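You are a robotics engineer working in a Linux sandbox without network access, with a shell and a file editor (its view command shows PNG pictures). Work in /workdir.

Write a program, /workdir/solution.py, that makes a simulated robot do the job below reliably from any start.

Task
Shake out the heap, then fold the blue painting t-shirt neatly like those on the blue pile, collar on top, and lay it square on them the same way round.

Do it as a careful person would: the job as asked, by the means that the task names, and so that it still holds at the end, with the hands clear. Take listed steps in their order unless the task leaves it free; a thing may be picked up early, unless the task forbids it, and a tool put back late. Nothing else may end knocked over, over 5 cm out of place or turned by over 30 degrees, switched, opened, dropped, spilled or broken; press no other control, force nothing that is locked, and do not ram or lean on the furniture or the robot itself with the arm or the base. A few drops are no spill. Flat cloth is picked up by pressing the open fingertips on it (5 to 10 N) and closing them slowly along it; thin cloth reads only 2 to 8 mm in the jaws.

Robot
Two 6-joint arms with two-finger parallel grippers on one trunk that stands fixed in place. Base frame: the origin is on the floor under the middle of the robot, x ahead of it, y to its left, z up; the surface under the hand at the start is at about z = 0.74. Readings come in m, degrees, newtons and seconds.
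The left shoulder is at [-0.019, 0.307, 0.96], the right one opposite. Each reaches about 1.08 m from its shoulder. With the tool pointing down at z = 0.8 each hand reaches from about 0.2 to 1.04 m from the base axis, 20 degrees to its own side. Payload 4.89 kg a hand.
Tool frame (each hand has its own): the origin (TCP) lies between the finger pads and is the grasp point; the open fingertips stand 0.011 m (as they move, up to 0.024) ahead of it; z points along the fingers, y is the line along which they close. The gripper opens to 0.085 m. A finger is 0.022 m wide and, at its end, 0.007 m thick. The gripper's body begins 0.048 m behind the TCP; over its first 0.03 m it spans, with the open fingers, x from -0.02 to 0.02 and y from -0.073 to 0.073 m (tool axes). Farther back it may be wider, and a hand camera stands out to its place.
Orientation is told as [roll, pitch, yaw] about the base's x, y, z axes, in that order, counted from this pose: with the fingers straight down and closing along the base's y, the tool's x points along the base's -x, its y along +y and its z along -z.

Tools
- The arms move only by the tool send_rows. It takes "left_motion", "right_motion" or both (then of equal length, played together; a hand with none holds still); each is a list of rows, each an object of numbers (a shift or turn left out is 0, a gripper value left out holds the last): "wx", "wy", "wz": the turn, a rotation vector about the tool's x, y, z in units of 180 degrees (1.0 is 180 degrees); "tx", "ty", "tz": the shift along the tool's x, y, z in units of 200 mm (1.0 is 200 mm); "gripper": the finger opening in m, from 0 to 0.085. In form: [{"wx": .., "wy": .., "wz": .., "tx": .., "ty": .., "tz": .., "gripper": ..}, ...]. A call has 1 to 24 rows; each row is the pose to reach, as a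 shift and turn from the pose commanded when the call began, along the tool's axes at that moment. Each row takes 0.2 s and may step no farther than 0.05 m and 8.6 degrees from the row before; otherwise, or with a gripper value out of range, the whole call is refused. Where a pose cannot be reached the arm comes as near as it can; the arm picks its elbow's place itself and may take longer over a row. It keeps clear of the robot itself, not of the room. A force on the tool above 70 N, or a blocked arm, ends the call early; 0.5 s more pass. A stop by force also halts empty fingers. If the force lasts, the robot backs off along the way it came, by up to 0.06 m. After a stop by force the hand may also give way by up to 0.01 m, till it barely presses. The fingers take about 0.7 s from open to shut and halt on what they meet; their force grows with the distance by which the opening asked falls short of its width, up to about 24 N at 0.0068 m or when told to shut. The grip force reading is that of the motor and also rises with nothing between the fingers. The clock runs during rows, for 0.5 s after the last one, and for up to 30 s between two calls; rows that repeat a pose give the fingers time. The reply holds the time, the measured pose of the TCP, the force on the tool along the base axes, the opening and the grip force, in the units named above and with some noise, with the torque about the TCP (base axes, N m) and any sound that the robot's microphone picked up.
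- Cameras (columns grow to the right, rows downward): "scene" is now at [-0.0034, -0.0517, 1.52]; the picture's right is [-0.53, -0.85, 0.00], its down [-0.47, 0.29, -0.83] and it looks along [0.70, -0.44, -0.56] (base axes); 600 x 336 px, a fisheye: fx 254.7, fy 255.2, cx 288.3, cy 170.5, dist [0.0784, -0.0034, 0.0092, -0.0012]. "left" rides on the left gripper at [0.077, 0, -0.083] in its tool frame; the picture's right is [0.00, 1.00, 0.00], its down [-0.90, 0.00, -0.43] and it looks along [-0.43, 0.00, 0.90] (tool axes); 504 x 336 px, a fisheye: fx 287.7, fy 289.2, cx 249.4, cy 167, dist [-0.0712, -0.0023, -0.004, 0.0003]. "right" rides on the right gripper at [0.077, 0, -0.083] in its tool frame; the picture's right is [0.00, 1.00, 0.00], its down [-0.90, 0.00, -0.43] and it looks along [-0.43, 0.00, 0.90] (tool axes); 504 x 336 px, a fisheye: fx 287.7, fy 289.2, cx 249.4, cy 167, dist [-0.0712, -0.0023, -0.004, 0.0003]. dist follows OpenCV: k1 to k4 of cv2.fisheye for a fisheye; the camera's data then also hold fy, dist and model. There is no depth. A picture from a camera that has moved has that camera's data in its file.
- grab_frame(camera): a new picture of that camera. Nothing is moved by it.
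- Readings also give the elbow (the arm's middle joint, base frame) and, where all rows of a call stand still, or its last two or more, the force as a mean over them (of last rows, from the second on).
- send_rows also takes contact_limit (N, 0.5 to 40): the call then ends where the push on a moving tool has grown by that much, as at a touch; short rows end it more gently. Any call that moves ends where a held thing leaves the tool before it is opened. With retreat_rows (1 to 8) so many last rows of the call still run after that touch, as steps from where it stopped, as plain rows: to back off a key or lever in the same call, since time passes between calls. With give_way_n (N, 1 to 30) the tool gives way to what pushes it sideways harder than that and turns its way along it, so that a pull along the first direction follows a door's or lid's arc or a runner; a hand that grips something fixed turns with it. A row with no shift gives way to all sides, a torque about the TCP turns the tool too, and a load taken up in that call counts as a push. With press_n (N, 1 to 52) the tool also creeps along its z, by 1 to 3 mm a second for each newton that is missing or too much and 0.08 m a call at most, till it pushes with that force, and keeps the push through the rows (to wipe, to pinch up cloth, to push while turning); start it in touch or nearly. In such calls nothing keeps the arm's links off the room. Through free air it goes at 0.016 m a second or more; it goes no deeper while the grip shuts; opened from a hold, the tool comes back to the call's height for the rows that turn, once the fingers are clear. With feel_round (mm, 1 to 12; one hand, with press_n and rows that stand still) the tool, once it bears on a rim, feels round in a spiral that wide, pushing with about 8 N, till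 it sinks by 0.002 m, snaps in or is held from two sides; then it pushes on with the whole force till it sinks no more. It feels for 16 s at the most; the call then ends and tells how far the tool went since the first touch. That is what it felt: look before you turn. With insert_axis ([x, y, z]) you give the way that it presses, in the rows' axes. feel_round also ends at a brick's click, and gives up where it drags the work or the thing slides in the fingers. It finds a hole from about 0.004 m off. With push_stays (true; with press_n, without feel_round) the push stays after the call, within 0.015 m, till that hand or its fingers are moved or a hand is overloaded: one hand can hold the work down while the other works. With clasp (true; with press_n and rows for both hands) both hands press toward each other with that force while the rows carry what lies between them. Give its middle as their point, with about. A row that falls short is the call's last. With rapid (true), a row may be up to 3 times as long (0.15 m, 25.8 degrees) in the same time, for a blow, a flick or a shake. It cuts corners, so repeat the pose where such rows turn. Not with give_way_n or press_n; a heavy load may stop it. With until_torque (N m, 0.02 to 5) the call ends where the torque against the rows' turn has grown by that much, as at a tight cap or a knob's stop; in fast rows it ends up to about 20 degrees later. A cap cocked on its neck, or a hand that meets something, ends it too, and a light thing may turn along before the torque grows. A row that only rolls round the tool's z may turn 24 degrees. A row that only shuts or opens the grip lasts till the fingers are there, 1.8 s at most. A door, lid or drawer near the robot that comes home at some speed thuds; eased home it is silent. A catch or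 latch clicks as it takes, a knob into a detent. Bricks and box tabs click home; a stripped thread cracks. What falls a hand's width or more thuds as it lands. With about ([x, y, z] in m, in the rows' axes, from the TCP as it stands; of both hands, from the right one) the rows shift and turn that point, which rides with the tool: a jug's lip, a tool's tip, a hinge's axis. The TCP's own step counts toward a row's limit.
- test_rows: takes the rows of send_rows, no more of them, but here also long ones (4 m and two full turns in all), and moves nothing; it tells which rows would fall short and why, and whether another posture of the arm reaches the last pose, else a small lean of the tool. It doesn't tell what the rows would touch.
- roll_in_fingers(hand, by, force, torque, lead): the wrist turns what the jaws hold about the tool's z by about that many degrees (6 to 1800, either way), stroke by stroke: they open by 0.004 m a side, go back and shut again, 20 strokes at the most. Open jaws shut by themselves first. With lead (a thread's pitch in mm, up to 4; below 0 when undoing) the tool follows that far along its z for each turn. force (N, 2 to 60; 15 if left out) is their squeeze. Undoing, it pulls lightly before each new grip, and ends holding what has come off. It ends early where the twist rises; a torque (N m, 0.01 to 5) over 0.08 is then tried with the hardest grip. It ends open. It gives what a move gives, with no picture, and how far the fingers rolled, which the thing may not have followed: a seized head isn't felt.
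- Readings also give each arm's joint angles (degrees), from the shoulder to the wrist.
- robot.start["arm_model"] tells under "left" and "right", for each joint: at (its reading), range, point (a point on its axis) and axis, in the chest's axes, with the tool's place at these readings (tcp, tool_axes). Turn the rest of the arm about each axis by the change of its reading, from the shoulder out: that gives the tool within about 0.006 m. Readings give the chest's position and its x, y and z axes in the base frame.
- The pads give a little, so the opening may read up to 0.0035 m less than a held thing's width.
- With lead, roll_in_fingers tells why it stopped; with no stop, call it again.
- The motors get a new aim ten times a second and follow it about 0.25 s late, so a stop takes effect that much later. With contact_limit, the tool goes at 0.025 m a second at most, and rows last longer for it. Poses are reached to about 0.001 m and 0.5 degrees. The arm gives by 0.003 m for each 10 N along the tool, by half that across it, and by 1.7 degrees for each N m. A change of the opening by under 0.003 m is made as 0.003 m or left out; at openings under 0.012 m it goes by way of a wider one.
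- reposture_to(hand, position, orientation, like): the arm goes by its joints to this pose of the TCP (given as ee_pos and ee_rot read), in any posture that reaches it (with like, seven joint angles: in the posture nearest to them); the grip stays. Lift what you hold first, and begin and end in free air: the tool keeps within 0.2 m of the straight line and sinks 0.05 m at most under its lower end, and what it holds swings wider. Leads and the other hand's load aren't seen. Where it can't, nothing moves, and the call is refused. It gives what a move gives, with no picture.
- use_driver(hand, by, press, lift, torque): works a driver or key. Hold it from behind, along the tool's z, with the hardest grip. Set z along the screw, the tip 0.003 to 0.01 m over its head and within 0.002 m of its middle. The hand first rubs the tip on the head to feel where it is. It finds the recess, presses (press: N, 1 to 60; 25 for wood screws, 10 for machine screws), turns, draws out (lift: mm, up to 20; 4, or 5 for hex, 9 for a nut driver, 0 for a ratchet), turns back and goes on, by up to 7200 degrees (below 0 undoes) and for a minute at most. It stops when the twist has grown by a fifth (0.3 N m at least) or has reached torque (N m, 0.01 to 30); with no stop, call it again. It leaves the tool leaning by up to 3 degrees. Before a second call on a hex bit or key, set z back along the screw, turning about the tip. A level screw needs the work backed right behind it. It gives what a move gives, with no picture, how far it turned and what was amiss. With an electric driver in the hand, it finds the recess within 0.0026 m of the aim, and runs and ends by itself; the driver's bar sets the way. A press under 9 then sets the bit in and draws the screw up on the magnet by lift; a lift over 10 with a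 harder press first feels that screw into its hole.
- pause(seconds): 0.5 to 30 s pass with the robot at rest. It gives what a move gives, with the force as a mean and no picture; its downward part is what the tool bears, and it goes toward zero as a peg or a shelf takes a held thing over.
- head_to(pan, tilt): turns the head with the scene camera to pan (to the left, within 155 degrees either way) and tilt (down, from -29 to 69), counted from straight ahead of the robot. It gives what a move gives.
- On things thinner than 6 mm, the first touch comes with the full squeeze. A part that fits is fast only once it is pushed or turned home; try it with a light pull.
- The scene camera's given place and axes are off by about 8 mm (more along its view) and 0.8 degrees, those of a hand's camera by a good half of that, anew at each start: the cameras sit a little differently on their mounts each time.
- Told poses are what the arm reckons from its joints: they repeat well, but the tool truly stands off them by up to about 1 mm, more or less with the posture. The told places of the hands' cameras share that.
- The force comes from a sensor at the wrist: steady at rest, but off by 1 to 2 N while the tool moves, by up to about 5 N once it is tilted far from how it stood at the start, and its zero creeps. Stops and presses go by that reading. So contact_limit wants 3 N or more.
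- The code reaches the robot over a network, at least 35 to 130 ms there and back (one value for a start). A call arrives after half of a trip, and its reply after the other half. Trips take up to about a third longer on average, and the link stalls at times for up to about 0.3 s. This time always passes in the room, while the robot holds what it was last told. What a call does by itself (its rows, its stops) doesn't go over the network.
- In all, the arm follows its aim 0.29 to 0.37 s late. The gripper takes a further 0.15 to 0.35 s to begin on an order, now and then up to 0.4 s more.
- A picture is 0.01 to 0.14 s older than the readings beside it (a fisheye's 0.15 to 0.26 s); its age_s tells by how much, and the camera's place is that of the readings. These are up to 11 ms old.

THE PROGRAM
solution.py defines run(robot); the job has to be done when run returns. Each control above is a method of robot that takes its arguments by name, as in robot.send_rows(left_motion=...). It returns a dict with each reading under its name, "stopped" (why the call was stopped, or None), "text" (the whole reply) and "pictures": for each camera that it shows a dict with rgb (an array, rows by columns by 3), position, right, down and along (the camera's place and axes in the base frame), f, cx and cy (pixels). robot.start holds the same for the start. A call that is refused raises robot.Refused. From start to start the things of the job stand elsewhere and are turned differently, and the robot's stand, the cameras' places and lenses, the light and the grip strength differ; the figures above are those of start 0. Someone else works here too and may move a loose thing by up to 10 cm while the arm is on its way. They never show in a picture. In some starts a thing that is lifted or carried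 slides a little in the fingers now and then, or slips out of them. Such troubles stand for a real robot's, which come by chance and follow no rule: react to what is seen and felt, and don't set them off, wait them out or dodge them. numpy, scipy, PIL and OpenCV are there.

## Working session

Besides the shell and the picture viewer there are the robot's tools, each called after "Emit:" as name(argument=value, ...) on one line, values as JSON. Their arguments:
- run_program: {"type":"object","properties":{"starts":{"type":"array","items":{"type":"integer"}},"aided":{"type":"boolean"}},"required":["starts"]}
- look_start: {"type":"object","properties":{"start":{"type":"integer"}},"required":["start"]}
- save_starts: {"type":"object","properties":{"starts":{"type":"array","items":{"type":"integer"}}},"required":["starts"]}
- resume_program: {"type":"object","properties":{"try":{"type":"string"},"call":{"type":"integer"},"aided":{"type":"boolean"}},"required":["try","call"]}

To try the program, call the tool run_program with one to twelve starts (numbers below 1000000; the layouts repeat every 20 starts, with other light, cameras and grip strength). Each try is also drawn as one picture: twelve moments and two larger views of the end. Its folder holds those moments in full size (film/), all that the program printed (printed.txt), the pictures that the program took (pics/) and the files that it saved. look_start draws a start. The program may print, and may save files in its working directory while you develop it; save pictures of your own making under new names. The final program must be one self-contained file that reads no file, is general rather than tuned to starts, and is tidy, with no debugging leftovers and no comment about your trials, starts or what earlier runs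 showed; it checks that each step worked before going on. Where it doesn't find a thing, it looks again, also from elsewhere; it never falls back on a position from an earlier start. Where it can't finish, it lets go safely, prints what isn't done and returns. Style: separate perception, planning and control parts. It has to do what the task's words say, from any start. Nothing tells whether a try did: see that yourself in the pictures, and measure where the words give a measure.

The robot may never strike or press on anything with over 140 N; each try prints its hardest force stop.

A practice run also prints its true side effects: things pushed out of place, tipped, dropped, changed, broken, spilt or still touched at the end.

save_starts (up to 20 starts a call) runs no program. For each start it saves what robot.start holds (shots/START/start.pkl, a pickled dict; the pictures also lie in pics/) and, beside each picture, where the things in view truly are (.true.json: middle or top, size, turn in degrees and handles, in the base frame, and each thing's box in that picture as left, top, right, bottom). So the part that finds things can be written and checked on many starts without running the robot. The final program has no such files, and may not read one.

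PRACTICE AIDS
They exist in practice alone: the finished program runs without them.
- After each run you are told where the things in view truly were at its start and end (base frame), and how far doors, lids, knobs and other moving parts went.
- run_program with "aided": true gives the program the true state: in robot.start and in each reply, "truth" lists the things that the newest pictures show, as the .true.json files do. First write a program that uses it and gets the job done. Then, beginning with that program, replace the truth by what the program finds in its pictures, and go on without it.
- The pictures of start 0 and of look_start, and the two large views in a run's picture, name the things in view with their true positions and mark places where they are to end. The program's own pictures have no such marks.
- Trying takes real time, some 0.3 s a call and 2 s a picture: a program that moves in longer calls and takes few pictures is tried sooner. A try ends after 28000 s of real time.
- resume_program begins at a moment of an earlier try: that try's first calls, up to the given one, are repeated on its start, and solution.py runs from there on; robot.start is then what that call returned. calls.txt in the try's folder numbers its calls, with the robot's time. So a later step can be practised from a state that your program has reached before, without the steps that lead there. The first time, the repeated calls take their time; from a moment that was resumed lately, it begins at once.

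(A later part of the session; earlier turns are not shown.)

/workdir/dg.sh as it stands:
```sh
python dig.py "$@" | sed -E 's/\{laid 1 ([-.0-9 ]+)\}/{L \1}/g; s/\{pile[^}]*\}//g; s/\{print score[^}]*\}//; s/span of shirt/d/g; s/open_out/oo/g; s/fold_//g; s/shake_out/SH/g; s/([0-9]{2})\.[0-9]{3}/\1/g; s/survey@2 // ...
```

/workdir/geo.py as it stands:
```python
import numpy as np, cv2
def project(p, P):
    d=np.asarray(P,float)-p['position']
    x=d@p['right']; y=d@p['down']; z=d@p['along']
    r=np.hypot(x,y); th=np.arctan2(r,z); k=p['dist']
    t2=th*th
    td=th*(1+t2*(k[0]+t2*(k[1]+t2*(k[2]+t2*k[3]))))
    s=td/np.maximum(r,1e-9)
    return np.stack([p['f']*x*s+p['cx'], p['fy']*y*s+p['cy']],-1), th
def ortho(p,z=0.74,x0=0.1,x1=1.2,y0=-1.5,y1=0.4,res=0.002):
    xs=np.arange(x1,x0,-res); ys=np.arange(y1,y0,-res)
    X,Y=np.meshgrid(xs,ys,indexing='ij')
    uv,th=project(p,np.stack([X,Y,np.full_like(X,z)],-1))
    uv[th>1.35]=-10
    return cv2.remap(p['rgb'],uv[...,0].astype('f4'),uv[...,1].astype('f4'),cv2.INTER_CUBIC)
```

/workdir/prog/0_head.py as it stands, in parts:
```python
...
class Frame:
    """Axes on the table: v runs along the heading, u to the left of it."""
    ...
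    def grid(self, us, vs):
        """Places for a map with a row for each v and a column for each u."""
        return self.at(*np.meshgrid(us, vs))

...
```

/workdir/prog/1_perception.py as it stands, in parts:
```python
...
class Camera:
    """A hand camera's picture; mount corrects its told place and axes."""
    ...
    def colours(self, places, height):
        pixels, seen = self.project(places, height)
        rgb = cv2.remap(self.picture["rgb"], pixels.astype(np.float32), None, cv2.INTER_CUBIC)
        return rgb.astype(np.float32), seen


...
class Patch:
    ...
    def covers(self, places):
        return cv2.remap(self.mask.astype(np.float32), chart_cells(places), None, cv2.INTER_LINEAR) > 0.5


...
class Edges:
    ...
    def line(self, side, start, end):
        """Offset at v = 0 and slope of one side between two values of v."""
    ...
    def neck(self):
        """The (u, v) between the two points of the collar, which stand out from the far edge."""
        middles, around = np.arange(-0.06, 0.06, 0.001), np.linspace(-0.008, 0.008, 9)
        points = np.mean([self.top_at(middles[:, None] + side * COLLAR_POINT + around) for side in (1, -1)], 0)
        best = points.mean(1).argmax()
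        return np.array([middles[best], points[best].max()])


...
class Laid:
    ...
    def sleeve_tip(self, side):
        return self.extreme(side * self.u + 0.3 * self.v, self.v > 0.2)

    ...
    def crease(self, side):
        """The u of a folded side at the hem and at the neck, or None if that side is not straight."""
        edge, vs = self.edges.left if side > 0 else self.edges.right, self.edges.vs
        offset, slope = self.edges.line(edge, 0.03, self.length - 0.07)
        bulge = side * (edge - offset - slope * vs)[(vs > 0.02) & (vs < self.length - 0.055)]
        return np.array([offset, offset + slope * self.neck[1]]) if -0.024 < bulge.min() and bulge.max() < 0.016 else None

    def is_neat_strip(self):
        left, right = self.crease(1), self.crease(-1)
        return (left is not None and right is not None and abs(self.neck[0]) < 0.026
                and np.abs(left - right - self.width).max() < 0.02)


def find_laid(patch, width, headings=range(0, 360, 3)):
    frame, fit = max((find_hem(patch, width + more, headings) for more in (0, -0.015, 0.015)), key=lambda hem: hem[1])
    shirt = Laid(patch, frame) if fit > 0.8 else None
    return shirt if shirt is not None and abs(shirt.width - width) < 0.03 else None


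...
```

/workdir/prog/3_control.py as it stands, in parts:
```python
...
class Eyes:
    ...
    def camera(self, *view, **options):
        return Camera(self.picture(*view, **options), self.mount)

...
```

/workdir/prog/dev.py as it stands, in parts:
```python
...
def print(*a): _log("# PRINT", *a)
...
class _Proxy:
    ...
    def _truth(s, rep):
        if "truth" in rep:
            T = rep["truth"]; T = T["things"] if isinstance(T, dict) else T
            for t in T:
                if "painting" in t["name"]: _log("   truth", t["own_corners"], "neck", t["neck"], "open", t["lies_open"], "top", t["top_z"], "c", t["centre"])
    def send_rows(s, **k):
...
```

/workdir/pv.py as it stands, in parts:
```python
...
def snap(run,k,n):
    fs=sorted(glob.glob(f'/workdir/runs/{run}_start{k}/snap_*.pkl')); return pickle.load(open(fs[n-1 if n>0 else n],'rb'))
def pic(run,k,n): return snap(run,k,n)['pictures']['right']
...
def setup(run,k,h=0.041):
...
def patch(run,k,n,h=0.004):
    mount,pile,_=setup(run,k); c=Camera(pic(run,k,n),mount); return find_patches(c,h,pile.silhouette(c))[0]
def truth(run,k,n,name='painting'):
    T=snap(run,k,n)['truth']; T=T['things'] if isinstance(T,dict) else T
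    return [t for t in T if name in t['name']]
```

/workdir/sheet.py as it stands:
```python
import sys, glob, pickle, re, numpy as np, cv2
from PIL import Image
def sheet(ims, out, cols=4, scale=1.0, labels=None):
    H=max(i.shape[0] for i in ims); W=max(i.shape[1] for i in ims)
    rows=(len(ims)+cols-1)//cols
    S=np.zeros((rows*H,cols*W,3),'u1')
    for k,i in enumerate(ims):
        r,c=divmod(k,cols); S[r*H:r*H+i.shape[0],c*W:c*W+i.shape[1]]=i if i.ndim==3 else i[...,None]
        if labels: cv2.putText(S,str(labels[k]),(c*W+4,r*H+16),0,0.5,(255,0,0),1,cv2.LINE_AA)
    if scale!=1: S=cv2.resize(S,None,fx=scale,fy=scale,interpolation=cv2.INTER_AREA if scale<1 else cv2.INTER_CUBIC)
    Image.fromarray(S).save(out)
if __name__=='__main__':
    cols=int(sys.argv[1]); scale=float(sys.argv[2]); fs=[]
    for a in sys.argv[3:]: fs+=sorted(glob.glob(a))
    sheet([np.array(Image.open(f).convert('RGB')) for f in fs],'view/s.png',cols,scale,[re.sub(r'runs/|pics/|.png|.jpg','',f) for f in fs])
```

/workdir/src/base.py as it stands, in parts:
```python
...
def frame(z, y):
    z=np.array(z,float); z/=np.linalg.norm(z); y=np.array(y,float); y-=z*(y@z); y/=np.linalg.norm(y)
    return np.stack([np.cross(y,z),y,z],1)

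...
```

Emit:
run_program(starts=[300,301,302,303,304,305,309,310,311,312,319,314], aided=true)

```text
start 300: the program ran to its end; ended at 262 s after 143 calls; force stops 0; side effects: none; picture: runs/021_start300/film.png
truly, at the start (base frame, m): blue painting t-shirt middle [0.592, -0.39, 0.772], its own corners (two of the hem, then the upper outer ends) [[0.671, -0.384, 0.741], [0.599, -0.393, 0.741], [0.543, -0.291, 0.741], [0.647, -0.466, 0.741]], the middle of its top edge [0.508, -0.366, 0.745], 20% lying open; folded blue t-shirt middle [0.705, -0.018, 0.771], turned -97.0 degrees; folded blue t-shirt middle [0.715, -0.022, 0.75], turned -99.0 degrees
truly, at the end (base frame, m): blue painting t-shirt middle [0.692, -0.011, 0.795], its own corners (two of the hem, then the upper outer ends) [[0.78, -0.006, 0.789], [0.791, -0.058, 0.791], [0.748, -0.013, 0.789], [0.697, -0.037, 0.803]], the middle of its top edge [0.795, -0.023, 0.788], 28% lying open; folded blue t-shirt middle [0.705, -0.018, 0.771], turned -97.0 degrees; folded blue t-shirt middle [0.715, -0.022, 0.75], turned -99.0 degrees
truly, parts that move: door lever turns from 0 (shut) to 40 (open) degrees: -0 at the start, -0 to -0 on the way, -0 at the end

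start 301: the program ran to its end; ended at 276 s after 142 calls; force stops 0; side effects: none; picture: runs/021_start301/film.png
truly, at the start (base frame, m): blue painting t-shirt middle [0.592, -0.39, 0.772], its own corners (two of the hem, then the upper outer ends) [[0.671, -0.384, 0.741], [0.599, -0.393, 0.741], [0.543, -0.291, 0.741], [0.647, -0.466, 0.741]], the middle of its top edge [0.508, -0.366, 0.745], 20% lying open
truly, at the end (base frame, m): blue painting t-shirt middle [0.789, -0.123, 0.796], its own corners (two of the hem, then the upper outer ends) [[0.887, -0.097, 0.797], [0.89, -0.149, 0.8], [0.784, -0.106, 0.794], [0.787, -0.132, 0.809]], the middle of its top edge [0.893, -0.126, 0.788], 27% lying open; folded blue t-shirt middle [0.811, -0.124, 0.771], turned -88.0 degrees; folded blue t-shirt middle [0.821, -0.119, 0.75], turned -90.0 degrees; light switch rocker middle [1.084, -0.05, 1.193], turned to 7.0 degrees (shut -7.0, open 7.0)
truly, parts that move: light switch rocker turns from -7 (shut) to 7 (open) degrees: 7 at the start, 7 to 7 on the way, 7 at the end; door lever turns from 0 (shut) to 40 (open) degrees: -0 at the start, -0 to -0 on the way, -0 at the end

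start 302: the program ran to its end; ended at 275 s after 142 calls; force stops 0; side effects: none; picture: runs/021_start302/film.png
truly, at the start (base frame, m): blue painting t-shirt middle [0.592, -0.39, 0.772], its own corners (two of the hem, then the upper outer ends) [[0.671, -0.384, 0.741], [0.599, -0.393, 0.741], [0.543, -0.291, 0.741], [0.647, -0.466, 0.741]], the middle of its top edge [0.508, -0.366, 0.745], 20% lying open; folded blue t-shirt middle [0.788, -0.062, 0.771], turned -79.0 degrees; folded blue t-shirt middle [0.799, -0.05, 0.75], turned -82.0 degrees
truly, at the end (base frame, m): blue painting t-shirt middle [0.769, -0.061, 0.794], its own corners (two of the hem, then the upper outer ends) [[0.858, -0.005, 0.8], [0.875, -0.067, 0.795], [0.763, -0.027, 0.796], [0.794, -0.091, 0.794]], the middle of its top edge [0.851, -0.059, 0.792], 27% lying open; folded blue t-shirt middle [0.788, -0.062, 0.771], turned -79.0 degrees; folded blue t-shirt middle [0.799, -0.05, 0.75], turned -82.0 degrees
truly, parts that move: light switch rocker turns from -7 (shut) to 7 (open) degrees: 7 at the start, 7 to 7 on the way, 7 at the end; door lever turns from 0 (shut) to 40 (open) degrees: -0 at the start, -0 to -0 on the way, -0 at the end

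start 303: the program ran to its end; ended at 267 s after 145 calls; force stops 0; side effects: none; picture: runs/021_start303/film.png
truly, at the start (base frame, m): blue painting t-shirt middle [0.592, -0.39, 0.772], its own corners (two of the hem, then the upper outer ends) [[0.671, -0.384, 0.741], [0.599, -0.393, 0.741], [0.543, -0.291, 0.741], [0.647, -0.466, 0.741]], the middle of its top edge [0.508, -0.366, 0.745], 20% lying open; folded blue t-shirt middle [0.728, -0.118, 0.771], turned -80.0 degrees; folded blue t-shirt middle [0.739, -0.106, 0.75], turned -83.0 degrees
truly, at the end (base frame, m): blue painting t-shirt middle [0.715, -0.118, 0.797], its own corners (two of the hem, then the upper outer ends) [[0.805, -0.064, 0.792], [0.82, -0.127, 0.798], [0.727, -0.131, 0.803], [0.702, -0.07, 0.791]], the middle of its top edge [0.817, -0.101, 0.789], 27% lying open; folded blue t-shirt middle [0.728, -0.118, 0.771], turned -80.0 degrees; folded blue t-shirt middle [0.739, -0.106, 0.75], turned -83.0 degrees; light switch rocker middle [1.084, -0.05, 1.193], turned to 7.0 degrees (shut -7.0, open 7.0)
truly, parts that move: light switch rocker turns from -7 (shut) to 7 (open) degrees: 7 at the start, 7 to 7 on the way, 7 at the end

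start 304: the program ran to its end; ended at 260 s after 127 calls; force stops 0; side effects: none; picture: runs/021_start304/film.png
truly, at the start (base frame, m): blue painting t-shirt middle [0.598, -0.369, 0.772], its own corners (two of the hem, then the upper outer ends) [[0.519, -0.376, 0.741], [0.591, -0.367, 0.741], [0.647, -0.468, 0.741], [0.543, -0.294, 0.741]], the middle of its top edge [0.682, -0.394, 0.745], 20% lying open; folded blue t-shirt middle [0.663, -0.058, 0.771], turned -105.0 degrees; folded blue t-shirt middle [0.672, -0.058, 0.75], turned -108.0 degrees
truly, at the end (base frame, m): blue painting t-shirt middle [0.655, -0.054, 0.797], its own corners (two of the hem, then the upper outer ends) [[0.75, -0.051, 0.795], [0.731, -0.098, 0.785], [0.696, -0.053, 0.787], [0.664, -0.065, 0.799]], the middle of its top edge [0.743, -0.086, 0.785], 28% lying open; folded blue t-shirt middle [0.663, -0.058, 0.771], turned -105.0 degrees; folded blue t-shirt middle [0.672, -0.058, 0.75], turned -108.0 degrees

start 305: the program ran to its end; ended at 268 s after 144 calls; force stops 0; side effects: none; picture: runs/021_start305/film.png
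truly, at the start (base frame, m): blue painting t-shirt middle [0.592, -0.39, 0.772], its own corners (two of the hem, then the upper outer ends) [[0.671, -0.384, 0.741], [0.599, -0.393, 0.741], [0.543, -0.291, 0.741], [0.647, -0.466, 0.741]], the middle of its top edge [0.508, -0.366, 0.745], 20% lying open; folded blue t-shirt middle [0.75, -0.061, 0.771], turned -84.0 degrees
truly, at the end (base frame, m): blue painting t-shirt middle [0.739, -0.063, 0.797], its own corners (two of the hem, then the upper outer ends) [[0.826, -0.025, 0.799], [0.842, -0.075, 0.8], [0.767, -0.069, 0.801], [0.762, -0.092, 0.803]], the middle of its top edge [0.822, -0.059, 0.793], 25% lying open; folded blue t-shirt middle [0.75, -0.061, 0.771], turned -84.0 degrees; folded blue t-shirt middle [0.762, -0.053, 0.75], turned -87.0 degrees
truly, parts that move: door lever turns from 0 (shut) to 40 (open) degrees: -0 at the start, -0 to -0 on the way, -0 at the end

start 309: the program ran to its end; ended at 266 s after 139 calls; force stops 0; side effects: none; picture: runs/021_start309/film.png
truly, at the start (base frame, m): blue painting t-shirt middle [0.598, -0.37, 0.772], its own corners (two of the hem, then the upper outer ends) [[0.519, -0.376, 0.741], [0.591, -0.367, 0.741], [0.647, -0.469, 0.741], [0.543, -0.294, 0.741]], the middle of its top edge [0.682, -0.394, 0.745], 20% lying open; folded blue t-shirt middle [0.658, -0.066, 0.771], turned -79.0 degrees; folded blue t-shirt middle [0.669, -0.054, 0.75], turned -82.0 degrees
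truly, at the end (base frame, m): blue painting t-shirt middle [0.645, -0.07, 0.796], its own corners (two of the hem, then the upper outer ends) [[0.728, -0.025, 0.789], [0.732, -0.081, 0.785], [0.691, -0.056, 0.787], [0.651, -0.108, 0.797]], the middle of its top edge [0.752, -0.042, 0.789], 27% lying open; folded blue t-shirt middle [0.659, -0.066, 0.771], turned -79.0 degrees; folded blue t-shirt middle [0.669, -0.054, 0.75], turned -82.0 degrees

start 310: the program ran to its end; ended at 280 s after 149 calls; force stops 0; side effects: none; picture: runs/021_start310/film.png
truly, at the start (base frame, m): blue painting t-shirt middle [0.592, -0.39, 0.772], its own corners (two of the hem, then the upper outer ends) [[0.671, -0.384, 0.741], [0.599, -0.393, 0.741], [0.543, -0.291, 0.741], [0.647, -0.466, 0.741]], the middle of its top edge [0.508, -0.366, 0.745], 20% lying open; folded blue t-shirt middle [0.681, -0.061, 0.771], turned -109.0 degrees
truly, at the end (base frame, m): blue painting t-shirt middle [0.67, -0.057, 0.797], its own corners (two of the hem, then the upper outer ends) [[0.787, -0.064, 0.803], [0.763, -0.139, 0.803], [0.653, -0.074, 0.788], [0.656, -0.002, 0.801]], the middle of its top edge [0.76, -0.087, 0.793], 27% lying open; folded blue t-shirt middle [0.681, -0.061, 0.771], turned -109.0 degrees; folded blue t-shirt middle [0.691, -0.059, 0.75], turned -111.0 degrees
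truly, parts that move: light switch rocker turns from -7 (shut) to 7 (open) degrees: 7 at the start, 7 to 7 on the way, 7 at the end

start 311: the program ran to its end; ended at 250 s after 128 calls; force stops 0; side effects: none; picture: runs/021_start311/film.png
truly, at the start (base frame, m): blue painting t-shirt middle [0.598, -0.369, 0.772], its own corners (two of the hem, then the upper outer ends) [[0.519, -0.376, 0.741], [0.591, -0.367, 0.741], [0.647, -0.468, 0.741], [0.543, -0.294, 0.741]], the middle of its top edge [0.682, -0.394, 0.745], 20% lying open; folded blue t-shirt middle [0.662, -0.036, 0.771], turned -95.0 degrees; folded blue t-shirt middle [0.672, -0.038, 0.75], turned -98.0 degrees
truly, at the end (base frame, m): blue painting t-shirt middle [0.649, -0.031, 0.795], its own corners (two of the hem, then the upper outer ends) [[0.753, -0.015, 0.791], [0.754, -0.068, 0.794], [0.642, 0.005, 0.799], [0.656, -0.052, 0.8]], the middle of its top edge [0.75, -0.053, 0.788], 27% lying open; folded blue t-shirt middle [0.662, -0.036, 0.771], turned -95.0 degrees; folded blue t-shirt middle [0.672, -0.038, 0.75], turned -98.0 degrees

start 312: the program ran to its end; ended at 252 s after 129 calls; force stops 0; side effects: none; picture: runs/021_start312/film.png
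truly, at the start (base frame, m): blue painting t-shirt middle [0.592, -0.39, 0.772], its own corners (two of the hem, then the upper outer ends) [[0.671, -0.384, 0.741], [0.599, -0.393, 0.741], [0.543, -0.291, 0.741], [0.647, -0.466, 0.741]], the middle of its top edge [0.508, -0.366, 0.745], 20% lying open; folded blue t-shirt middle [0.783, -0.106, 0.771], turned -62.0 degrees; folded blue t-shirt middle [0.79, -0.102, 0.75], turned -64.0 degrees
truly, at the end (base frame, m): blue painting t-shirt middle [0.777, -0.108, 0.796], its own corners (two of the hem, then the upper outer ends) [[0.856, -0.035, 0.8], [0.891, -0.094, 0.795], [0.763, -0.078, 0.799], [0.789, -0.127, 0.796]], the middle of its top edge [0.843, -0.076, 0.795], 27% lying open; folded blue t-shirt middle [0.784, -0.106, 0.771], turned -62.0 degrees; folded blue t-shirt middle [0.79, -0.102, 0.75], turned -64.0 degrees; light switch rocker middle [1.084, -0.05, 1.193], turned to 7.0 degrees (shut -7.0, open 7.0)
truly, parts that move: light switch rocker turns from -7 (shut) to 7 (open) degrees: 7 at the start, 7 to 7 on the way, 7 at the end

start 319: the program ran to its end; ended at 262 s after 129 calls; force stops 0; side effects: none; picture: runs/021_start319/film.png
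truly, at the start (base frame, m): blue painting t-shirt middle [0.598, -0.369, 0.772], its own corners (two of the hem, then the upper outer ends) [[0.519, -0.376, 0.741], [0.591, -0.367, 0.741], [0.647, -0.468, 0.741], [0.543, -0.294, 0.741]], the middle of its top edge [0.682, -0.394, 0.745], 20% lying open
truly, at the end (base frame, m): blue painting t-shirt middle [0.758, -0.133, 0.797], its own corners (two of the hem, then the upper outer ends) [[0.84, -0.077, 0.791], [0.867, -0.134, 0.796], [0.763, -0.195, 0.79], [0.779, -0.157, 0.813]], the middle of its top edge [0.846, -0.119, 0.796], 26% lying open; folded blue t-shirt middle [0.769, -0.134, 0.771], turned -76.0 degrees; folded blue t-shirt middle [0.779, -0.121, 0.75], turned -78.0 degrees; light switch rocker middle [1.084, -0.05, 1.193], turned to 7.0 degrees (shut -7.0, open 7.0)
truly, parts that move: light switch rocker turns from -7 (shut) to 7 (open) degrees: 7 at the start, 7 to 7 on the way, 7 at the end

start 314: the program ran to its end; ended at 339 s after 166 calls; force stops 0; side effects: smock is still touched; picture: runs/021_start314/film.png
truly, at the start (base frame, m): blue painting t-shirt middle [0.592, -0.39, 0.772], its own corners (two of the hem, then the upper outer ends) [[0.671, -0.384, 0.741], [0.599, -0.393, 0.741], [0.543, -0.291, 0.741], [0.647, -0.466, 0.741]], the middle of its top edge [0.508, -0.366, 0.745], 20% lying open; folded blue t-shirt middle [0.673, -0.077, 0.771], turned -88.0 degrees; folded blue t-shirt middle [0.683, -0.073, 0.75], turned -91.0 degrees
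truly, at the end (base frame, m): blue painting t-shirt middle [0.558, -0.395, 1.094], its own corners (two of the hem, then the upper outer ends) [[0.578, -0.559, 1.023], [0.56, -0.509, 1.177], [0.502, -0.354, 1.079], [0.626, -0.306, 0.959]], the middle of its top edge [0.546, -0.266, 1.201], 19% lying open
```

```bash
cd /workdir && python tips.py 021; grep -h "^# variant" runs/021_*/log.txt | tr '\n' ';'; echo; sh dg.sh 021 314 | cut -c1-2000; grep -c "PRINT" runs/021_*/log.txt | tr '\n' ' '; cat > pk.py <<'EOF'
"""pk.py RUN : final packages in the pile frame, with the pile's true size box"""
from pv import *
import cv2,sys
from sheet import sheet
ims=[];L=[]
for run in sys.argv[1:]:
  for d in sorted(glob.glob(f'runs/{run}_start*'),key=lambda d:int(d.split('start')[1])):
    k=d.split('start')[1]; n=0; ns=[]
    for l in open(d+'/log.txt'):
        if l.startswith('   snap'): n=int(l.split()[1])
        if l.startswith('# print score'): ns.append(n)
    if not ns: continue
    m,p,c=setup(run,k); g=np.arange(-0.14,0.14,0.0009)
    im=Camera(pic(run,k,ns[-1]),m).colours(p.frame.grid(-g,-g),0.06)[0]; im=(im*150/np.median(im[120:190,120:190,2])).clip(0,255).astype(np.uint8).copy()
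    f=lambda u,v:(int((0.14-u)/0.0009),int((0.14-v)/0.0009))
    cv2.rectangle(im,f(0.0945,0.1145+0.004),f(-0.0945,-0.1145+0.004),(255,0,0),1); ims.append(im); L.append(k)
sheet(ims,'view/s.png',6,1,L)
EOF
python pk.py 021
```

```text
021_start300 | ( +51 -243 -26) ( -45 -231 -32) (  +3 -325 -40) top 0.808 | ( +10  +42  +7) ( -20   -6 +21) (  +6  +90  +6) top 0.826
021_start301 | ( +17 -232 -16) ( -11 -214 -35) ( -19 -329 -39) top 0.812 | ( +19  -26 +12) (  -7  -24 +27) (  -5  +82  +6) top 0.821
021_start302 | ( +45 -219 -26) ( -25 -231 -26) (  -5 -324 -40) top 0.805 | ( +39  -18 +14) ( -30   +0 +12) (  -9  +62 +10) top 0.819
021_start303 | ( +11 -212 -24) ( +53 -243 -26) ( -11 -320 -40) top 0.805 | ( -13   -3 +21) ( +52  -17  +9) (  +1  +91  +7) top 0.822
021_start304 | ( +39 -225 -22) ( -38 -226 -30) ( -11 -316 -40) top 0.814 | ( +13  +31  +5) (  -7   +3 +17) (  -6  +85  +3) top 0.823
021_start305 | (  -9 -219 -31) ( -50 -234 -27) ( -14 -320 -40) top 0.805 | ( -10  +16 +19) ( -32   +9 +21) (  -6  +72 +11) top 0.826
021_start309 | ( +43 -232 -24) ( -48 -218 -26) (  +7 -320 -40) top 0.812 | (  +4  +33  +5) ( -40  -16 +15) (  +6  +96  +7) top 0.825
021_start310 | ( -21 -218 -27) ( +30 -224 -27) (  -7 -307 -39) top 0.81 | ( -21  -22  +6) ( +48  -43 +19) (  +1  +83 +11) top 0.824
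021_start311 | ( +54 -220 -24) ( -19 -212 -28) (  -4 -317 -40) top 0.8 | ( +39  -23 +17) ( -16   -5 +18) (  -9  +89  +6) top 0.817
021_start312 | ( +47 -207 -29) ( -22 -199 -27) (  -1 -305 -39) top 0.81 | ( +35   -5 +17) ( -21   -5 +14) (  -1  +66 +13) top 0.827
021_start319 | ( +67 -223 -25) ( -25 -211 -33) (  +0 -310 -40) top 0.808 | ( -58  -21  +8) ( -25   +4 +31) (  -4  +78 +14) top 0.824
# variant 0.9200 0.0250;# variant 0.4500 0.0000;# variant 0.4500 0.0000;# variant 0.9200 0.0250;# variant 0.9200 0.0250;# variant 0.9200 0.0250;# variant 0.9200 0.0250;# variant 0.4500 0.0000;# variant 0.4500 0.0000;# variant 0.4500 0.0000;# variant 0.9200 0.0250;# variant 0.9200 0.0250;
== runs/021_start314
  {variant .920 .025} <8> {d .242} hold@30 g30.0,30.0 g30.4,30.0 g3.6,3.6 s=450:2.0 <9> {open shaken .318 .293 F F} SH@73 g4.0,3.6 s=321:3.2 <10> {open shaken .324 .431 F T} slide@107 <11> {L .523 -.315 -80 .322 .427} {sleeves -.200 -.078 .202 -.125 -1 1 .008 .425} near_side@120 g3.2 g2.8 <12> g3.6 g2.4 <13> {L .528 -.327 -73 .320 .433} <14> {open shaken .322 .431 F T} slide@167 <15> {L .525 -.318 -81 .322 .431} {sleeves -.240 -.099 .238 -.108  .003 .430} near_side@178 g3.6,4.0 <16> {L .547 -.311 -80 .242 .433} {crease -.121 -.121 -.040 .431} far_side@200 g2.4,2.8 <17> {L .538 -.305 -83 .182 .439} {PRINT Starting over: the sides are not folded straight} <18> {open folded None} {d .456} dangle@218 g2.8 <19> {open dangled None} {d .458} hold@248 g30.0,29.6 g30.0,29.6 g4.0,3.2 s=482:1.4 <20> <21> {open shaken None} {d .496} hold@285 g30.4,29.6 g30.4,29.6 g3.6,2.4 s=385:2.1 <22> <23> {open shaken None} {d .445} hold@327 g29.6,29.6 g29.6,30.0 g2.8,4.0 {time limit}
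runs/021_start300/log.txt:0 runs/021_start301/log.txt:0 runs/021_start302/log.txt:0 runs/021_start303/log.txt:0 runs/021_start304/log.txt:0 runs/021_start305/log.txt:0 runs/021_start309/log.txt:0 runs/021_start310/log.txt:0 runs/021_start311/log.txt:0 runs/021_start312/log.txt:0 runs/021_start314/log.txt:1 runs/021_start319/log.txt:0 
```

View /workdir/view/s.png

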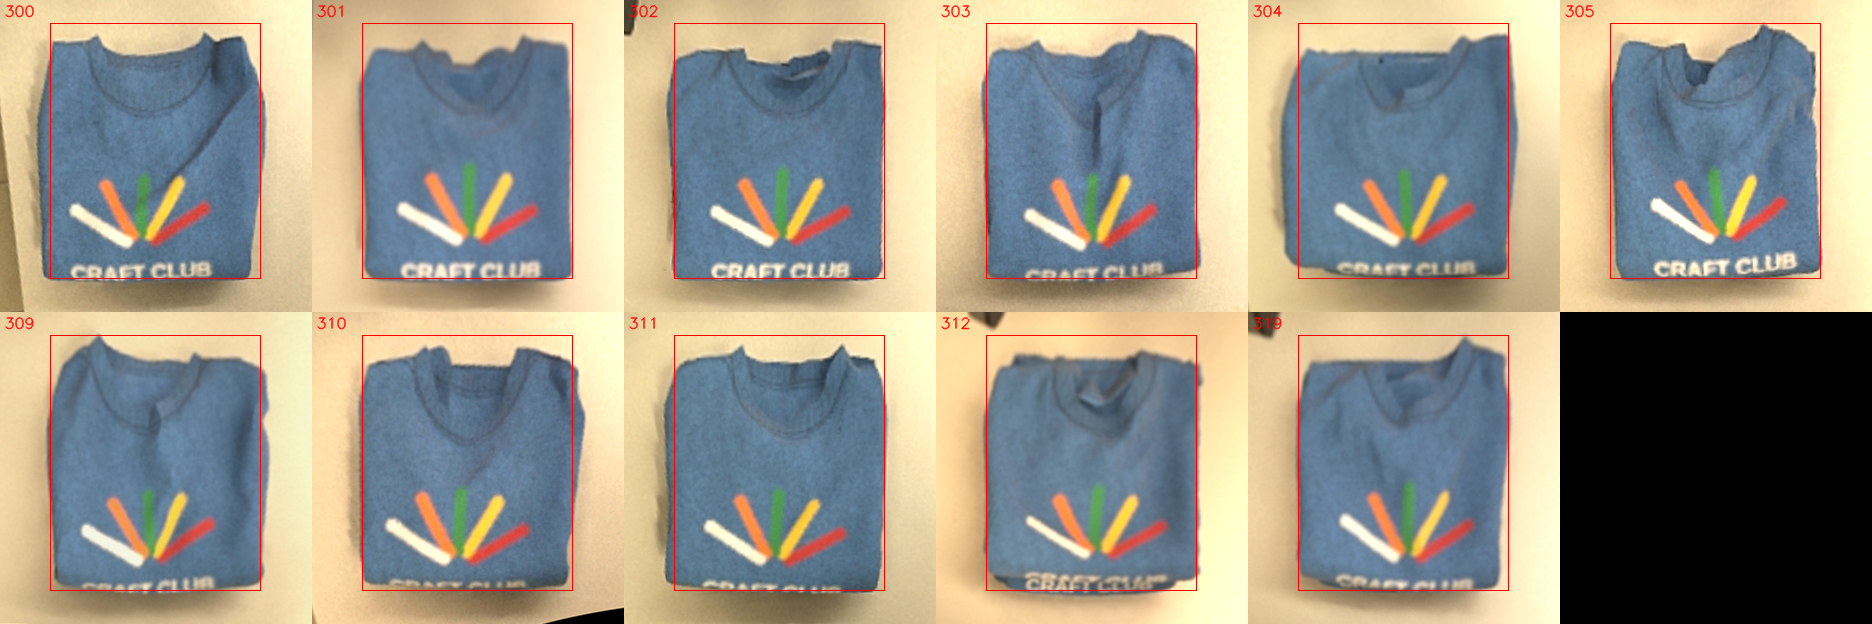

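```bash
cd /workdir && cat > st.py <<'EOF'
"""st.py RUN.. : strips after the far fold"""
from pv import *
import sys,cv2
from sheet import sheet
ims=[];L=[]
for run in sys.argv[1:]:
  for d in sorted(glob.glob(f'runs/{run}_start*')):
    k=d.split('start')[1]; s=0; cs=None; prev=None
    for l in open(d+'/log.txt'):
        if l.startswith('   snap'): s=int(l.split()[1])
        if l.startswith('# crease'): cs=s; continue
        if l.startswith('# laid') and cs and s>cs and not ('] 0.2' in l and float(l.split()[-2])>0.22):
            a=find_laid(patch(run,k,cs),0.25,-82+np.arange(-30,31,3)); p=patch(run,k,s); b=find_laid(p,0.184,-82+np.arange(-30,31,3)); cs=None
            if a and b:
                c=a.crease(-1); f=lambda x:np.round(np.array(x)*1000).astype(int)
                ln=lambda e:(lambda o,sl:[o,o+sl*b.neck[1]])(*b.edges.line(e,0.03,b.length-0.07))
                l_,r_=np.array(ln(b.edges.left)),np.array(ln(b.edges.right))
                bul=lambda side,e:(lambda o,sl:(side*(e-o-sl*b.edges.vs))[(b.edges.vs>0.02)&(b.edges.vs<b.length-0.055)])(*b.edges.line(e,0.03,b.length-0.07))
                print(run,k,s,'near-neck',f(a.neck[0]-c[1]),'tip',f(a.sleeve_tip(1)[0]-a.neck[0]),'width hem,neck',f(l_-r_),'neck',f(b.neck[0]),'bulge',f([bul(1,b.edges.left).min(),bul(1,b.edges.left).max(),bul(-1,b.edges.right).min(),bul(-1,b.edges.right).max()]),b.is_neat_strip())
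                g=b.frame.grid(np.arange(0.13,-0.13,-0.0017),np.arange(0.47,-0.03,-0.0017)); im=p.camera.colours(g,0.01)[0]; ims.append((im*170/np.median(im[150:200,60:90,2])).clip(0,255).astype('u1')); L.append(k)
sheet(ims,'view/s.png',12,1,L)
EOF
python st.py 020 021
```

```text
020 200 14 near-neck 87 tip 233 width hem,neck [188 167] neck 12 bulge [-2  6 -9  4] True
020 203 15 near-neck 85 tip 238 width hem,neck [190 175] neck 10 bulge [ -3   3 -10   3] True
020 206 19 near-neck 75 tip 238 width hem,neck [170 170] neck 0 bulge [-3  5 -5  3] True
020 207 18 near-neck 88 tip 238 width hem,neck [182 172] neck 4 bulge [-2  5 -3  2] True
020 209 16 near-neck 99 tip 244 width hem,neck [184 184] neck 16 bulge [-2  3 -5  3] True
020 213 33 near-neck 97 tip 241 width hem,neck [181 191] neck 6 bulge [-8  3 -5  3] True
020 215 16 near-neck 94 tip 227 width hem,neck [188 190] neck 8 bulge [-3  4 -9  2] True
020 216 17 near-neck 88 tip 250 width hem,neck [193 183] neck 2 bulge [-4  2 -4  3] True
020 217 15 near-neck 83 tip 233 width hem,neck [190 153] neck 2 bulge [-6  2 -4  3] False
020 222 21 near-neck 90 tip 210 width hem,neck [191 196] neck 0 bulge [-2  2 -9  2] True
020 224 17 near-neck 96 tip 223 width hem,neck [180 190] neck 8 bulge [ -3   3 -12   3] True
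020 238 16 near-neck 92 tip 243 width hem,neck [187 187] neck 7 bulge [-4  3 -8  3] True
021 300 17 near-neck 82 tip 252 width hem,neck [185 175] neck 4 bulge [-3  2 -6  3] True
021 301 17 near-neck 87 tip 227 width hem,neck [180 175] neck 18 bulge [-2  7 -9  4] True
021 302 17 near-neck 91 tip 235 width hem,neck [184 178] neck 10 bulge [-3  2 -5  6] True
021 303 17 near-neck 93 tip 233 width hem,neck [180 185] neck 8 bulge [-4  6 -6  2] True
021 304 16 near-neck 93 tip 250 width hem,neck [188 177] neck 16 bulge [-3  5 -9  3] True
021 305 17 near-neck 83 tip 222 width hem,neck [181 171] neck 6 bulge [-2  6 -3  2] True
021 309 15 near-neck 73 tip 242 width hem,neck [187 172] neck 0 bulge [ -4   8 -13   3] True
021 310 19 near-neck 83 tip 212 width hem,neck [182 182] neck -3 bulge [-4  2 -4  6] True
021 311 16 near-neck 99 tip 242 width hem,neck [181 181] neck 18 bulge [-2  3 -8  5] True
021 312 17 near-neck 93 tip 233 width hem,neck [177 182] neck 11 bulge [-4  2 -5  3] True
021 314 17 near-neck 81 tip 238 width hem,neck [189 163] neck 10 bulge [-4 11 -5  4] True
021 319 17 near-neck 85 tip 251 width hem,neck [181 171] neck 12 bulge [-2  2 -7  3] True
```

View /workdir/view/s.png

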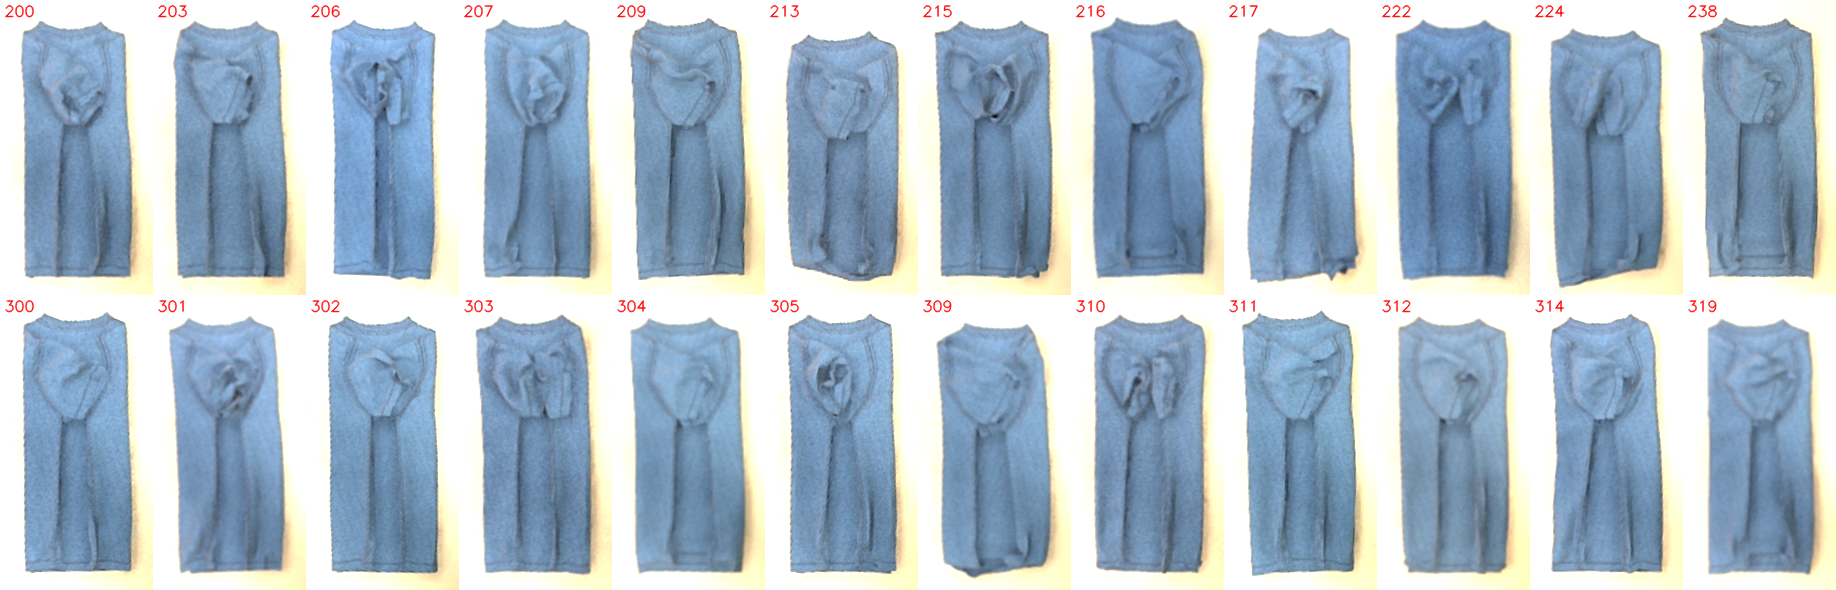

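```bash
cd /workdir && for k in 213 217; do echo == $k; grep -n -B3 -A1 -E "EXTRA.*other arm" runs/020_start$k/log.txt | cut -c1-330 | head -12; done; python ov.py 6 0.0024 0.74 0.745 021 314:18,19,21,23; cp view/s.png view/a.png; cat > rs.py <<'EOF'
"""list of (run,start,snap) where the shirt had been laid by two hands but no hem was found"""
import glob
OUT=[]
for d in sorted(glob.glob('runs/01[89]_*')+glob.glob('runs/02*')):
    run,k=d[5:8],d.split('start')[1]; s=0
    try: Ls=open(d+'/log.txt').read().split('\n')
    except: continue
    for l in Ls:
        if l.startswith('   snap'): s=int(l.split()[1])
        if l.startswith('# open shaken None'): OUT.append((run,k,s))
if __name__=='__main__': print(len(OUT),OUT)
EOF
python rs.py
```

```text
== 213
139-[196.4s/2144] c112 open_out/shake_out/pinch/touch_down/go 3 stop: None l: [0.3843, -0.3808, 0.767] [-0.3, 0.2, 6.7] F[0.1, -0.3, 1.9] g0.0304 0.0 r: [0.6541, -0.3488, 0.7662] [0.2, 0.1, 6.5] F[0.1, -0.3, 1.2] g0.0304 0.0
140-[202.5s/2256] c113 open_out/shake_out/pinch 3 stop: None l: [0.3844, -0.3816, 0.7674] [0.0, 0.0, 6.7] F[-0.2, 0.3, 5.5] g0.004 6.5 r: [0.6549, -0.3494, 0.7659] [-0.3, 0.1, 6.9] F[-1.2, 0.0, 7.3] g0.004 8.1
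141-[205.0s/2300] c114 open_out/shake_out/go 22 stop: None l: [0.4396, -0.3522, 1.0061] [-0.8, -1.2, -24.7] F[-0.1, -0.6, 0.2] g0.0037 5.2 r: [0.6248, -0.4093, 1.0012] [0.5, 0.2, -23.8] F[-0.2, -0.3, -0.7] g0.004 7.8
142:   EXTRA {'left hand out of reach, approached as far as the arm can': 'row 9 (row 9: the arm would meet the other arm; short by 0.01 m and 2.0 degrees)', 'right hand out of reach, approached as far as the arm can': 'row 9 (row 9: the arm would meet the other arm; short by 0.015 m and 3.0 degrees)'}
143-# PRINT Trying again: a hand fell short of its aim
== 217
239-# span 0.4786 1.5839
240-[393.0s/4205] c184 open_out/untangle/shake_by/shake_out/shake 10 stop: None l: [0.5426, -0.2923, 1.2572] [-14.0, -23.2, -14.2] F[2.6, 0.4, -0.5] g0.0036 38.7 r: [0.5749, -0.7744, 1.2536] [0.3, 0.0, -86.9] F[-0.6, 1.4, 0.0] g0.0036 13.7
241-[394.9s/4230] c185 open_out/untangle/shake_by/shake_out/go 21 stop: None l: [0.3587, -0.3087, 1.2277] [-6.6, -7.7, -16.1] F[1.7, -0.8, -0.7] g0.0036 38.8 r: [0.3784, -0.7871, 1.2239] [0.0, 0.2, -86.9] F[-0.1, 1.9, 0.0] g0.0036 13.9
242:   EXTRA {'left hand out of reach, approached as far as the arm can': 'row 5 (row 5: the arm would meet the other arm; short by 0.007 m and 1.0 degrees)'}
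243-# PRINT Trying again: a hand fell short of its aim
42 [('019', '101', 33), ('019', '102', 25), ('019', '102', 27), ('019', '102', 28), ('019', '102', 29), ('019', '102', 30), ('019', '102', 31), ('019', '104', 31), ('019', '105', 30), ('019', '105', 31), ('019', '105', 33), ('019', '105', 34), ('019', '105', 35), ('019', '105', 36), ('019', '105', 38), ('019', '108', 21), ('019', '108', 24), ('019', '110', 29), ('019', '111', 24), ('019', '111', 25), ('019', '111', 27), ('019', '111', 29), ('019', '111', 30), ('019', '111', 31), ('019', '111', 33), ('019', '112', 27), ('019', '114', 31), ('019', '114', 33), ('019', '114', 36), ('019', '118', 30), ('019', '118', 33), ('019', '118', 35), ('019', '119', 24), ('019', '119', 25), ('019', '119', 27), ('020', '213', 21), ('020', '217', 19), ('020', '217', 21), ('020', '217', 23), ('020', '217', 27), ('021', '314', 21), ('021', '314', 23)]
```

```bash
cd /workdir && cat > rv.py <<'EOF'
from pv import *
from rs import OUT
from sheet import sheet
import cv2,sys
seen=[];ims=[];L=[]
for run,k,s in OUT:
    try: p=patch(run,k,s)
    except Exception as e: continue
    if any(r==(run,k) and np.linalg.norm(c-p.centre)<0.004 for r,c in seen): continue
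    seen.append(((run,k),p.centre)); res=0.0022; g=np.arange(-0.33,0.33,res); c0=(p.outline.min(0)+p.outline.max(0))/2
    im=p.camera.colours(Frame(c0,0).grid(-g,-g),0.004)[0]; im=(im*170/np.median(im[...,2][p.covers(Frame(c0,0).grid(-g,-g))])).clip(0,255).astype('u1').copy()
    f=lambda q:(int((0.33-(q[1]-c0[1]))/res),int((0.33-(q[0]-c0[0]))/res))
    T=snap(run,k,s).get('truth')
    if T:
        t=truth(run,k,s)[0]
        for i,q in enumerate(t['own_corners']): cv2.putText(im,'HHSS'[i],np.array(f(q))+[-5,5],0,0.5,(255,0,0) if i<2 else (0,120,0),2)
    if len(sys.argv)>1: exec(open(sys.argv[1]).read())
    ims.append(im); L.append(f'{k}:{s}')
sheet(ims,'view/s.png',6,1,L)
EOF
python rv.py
```

```text
(no output)
```

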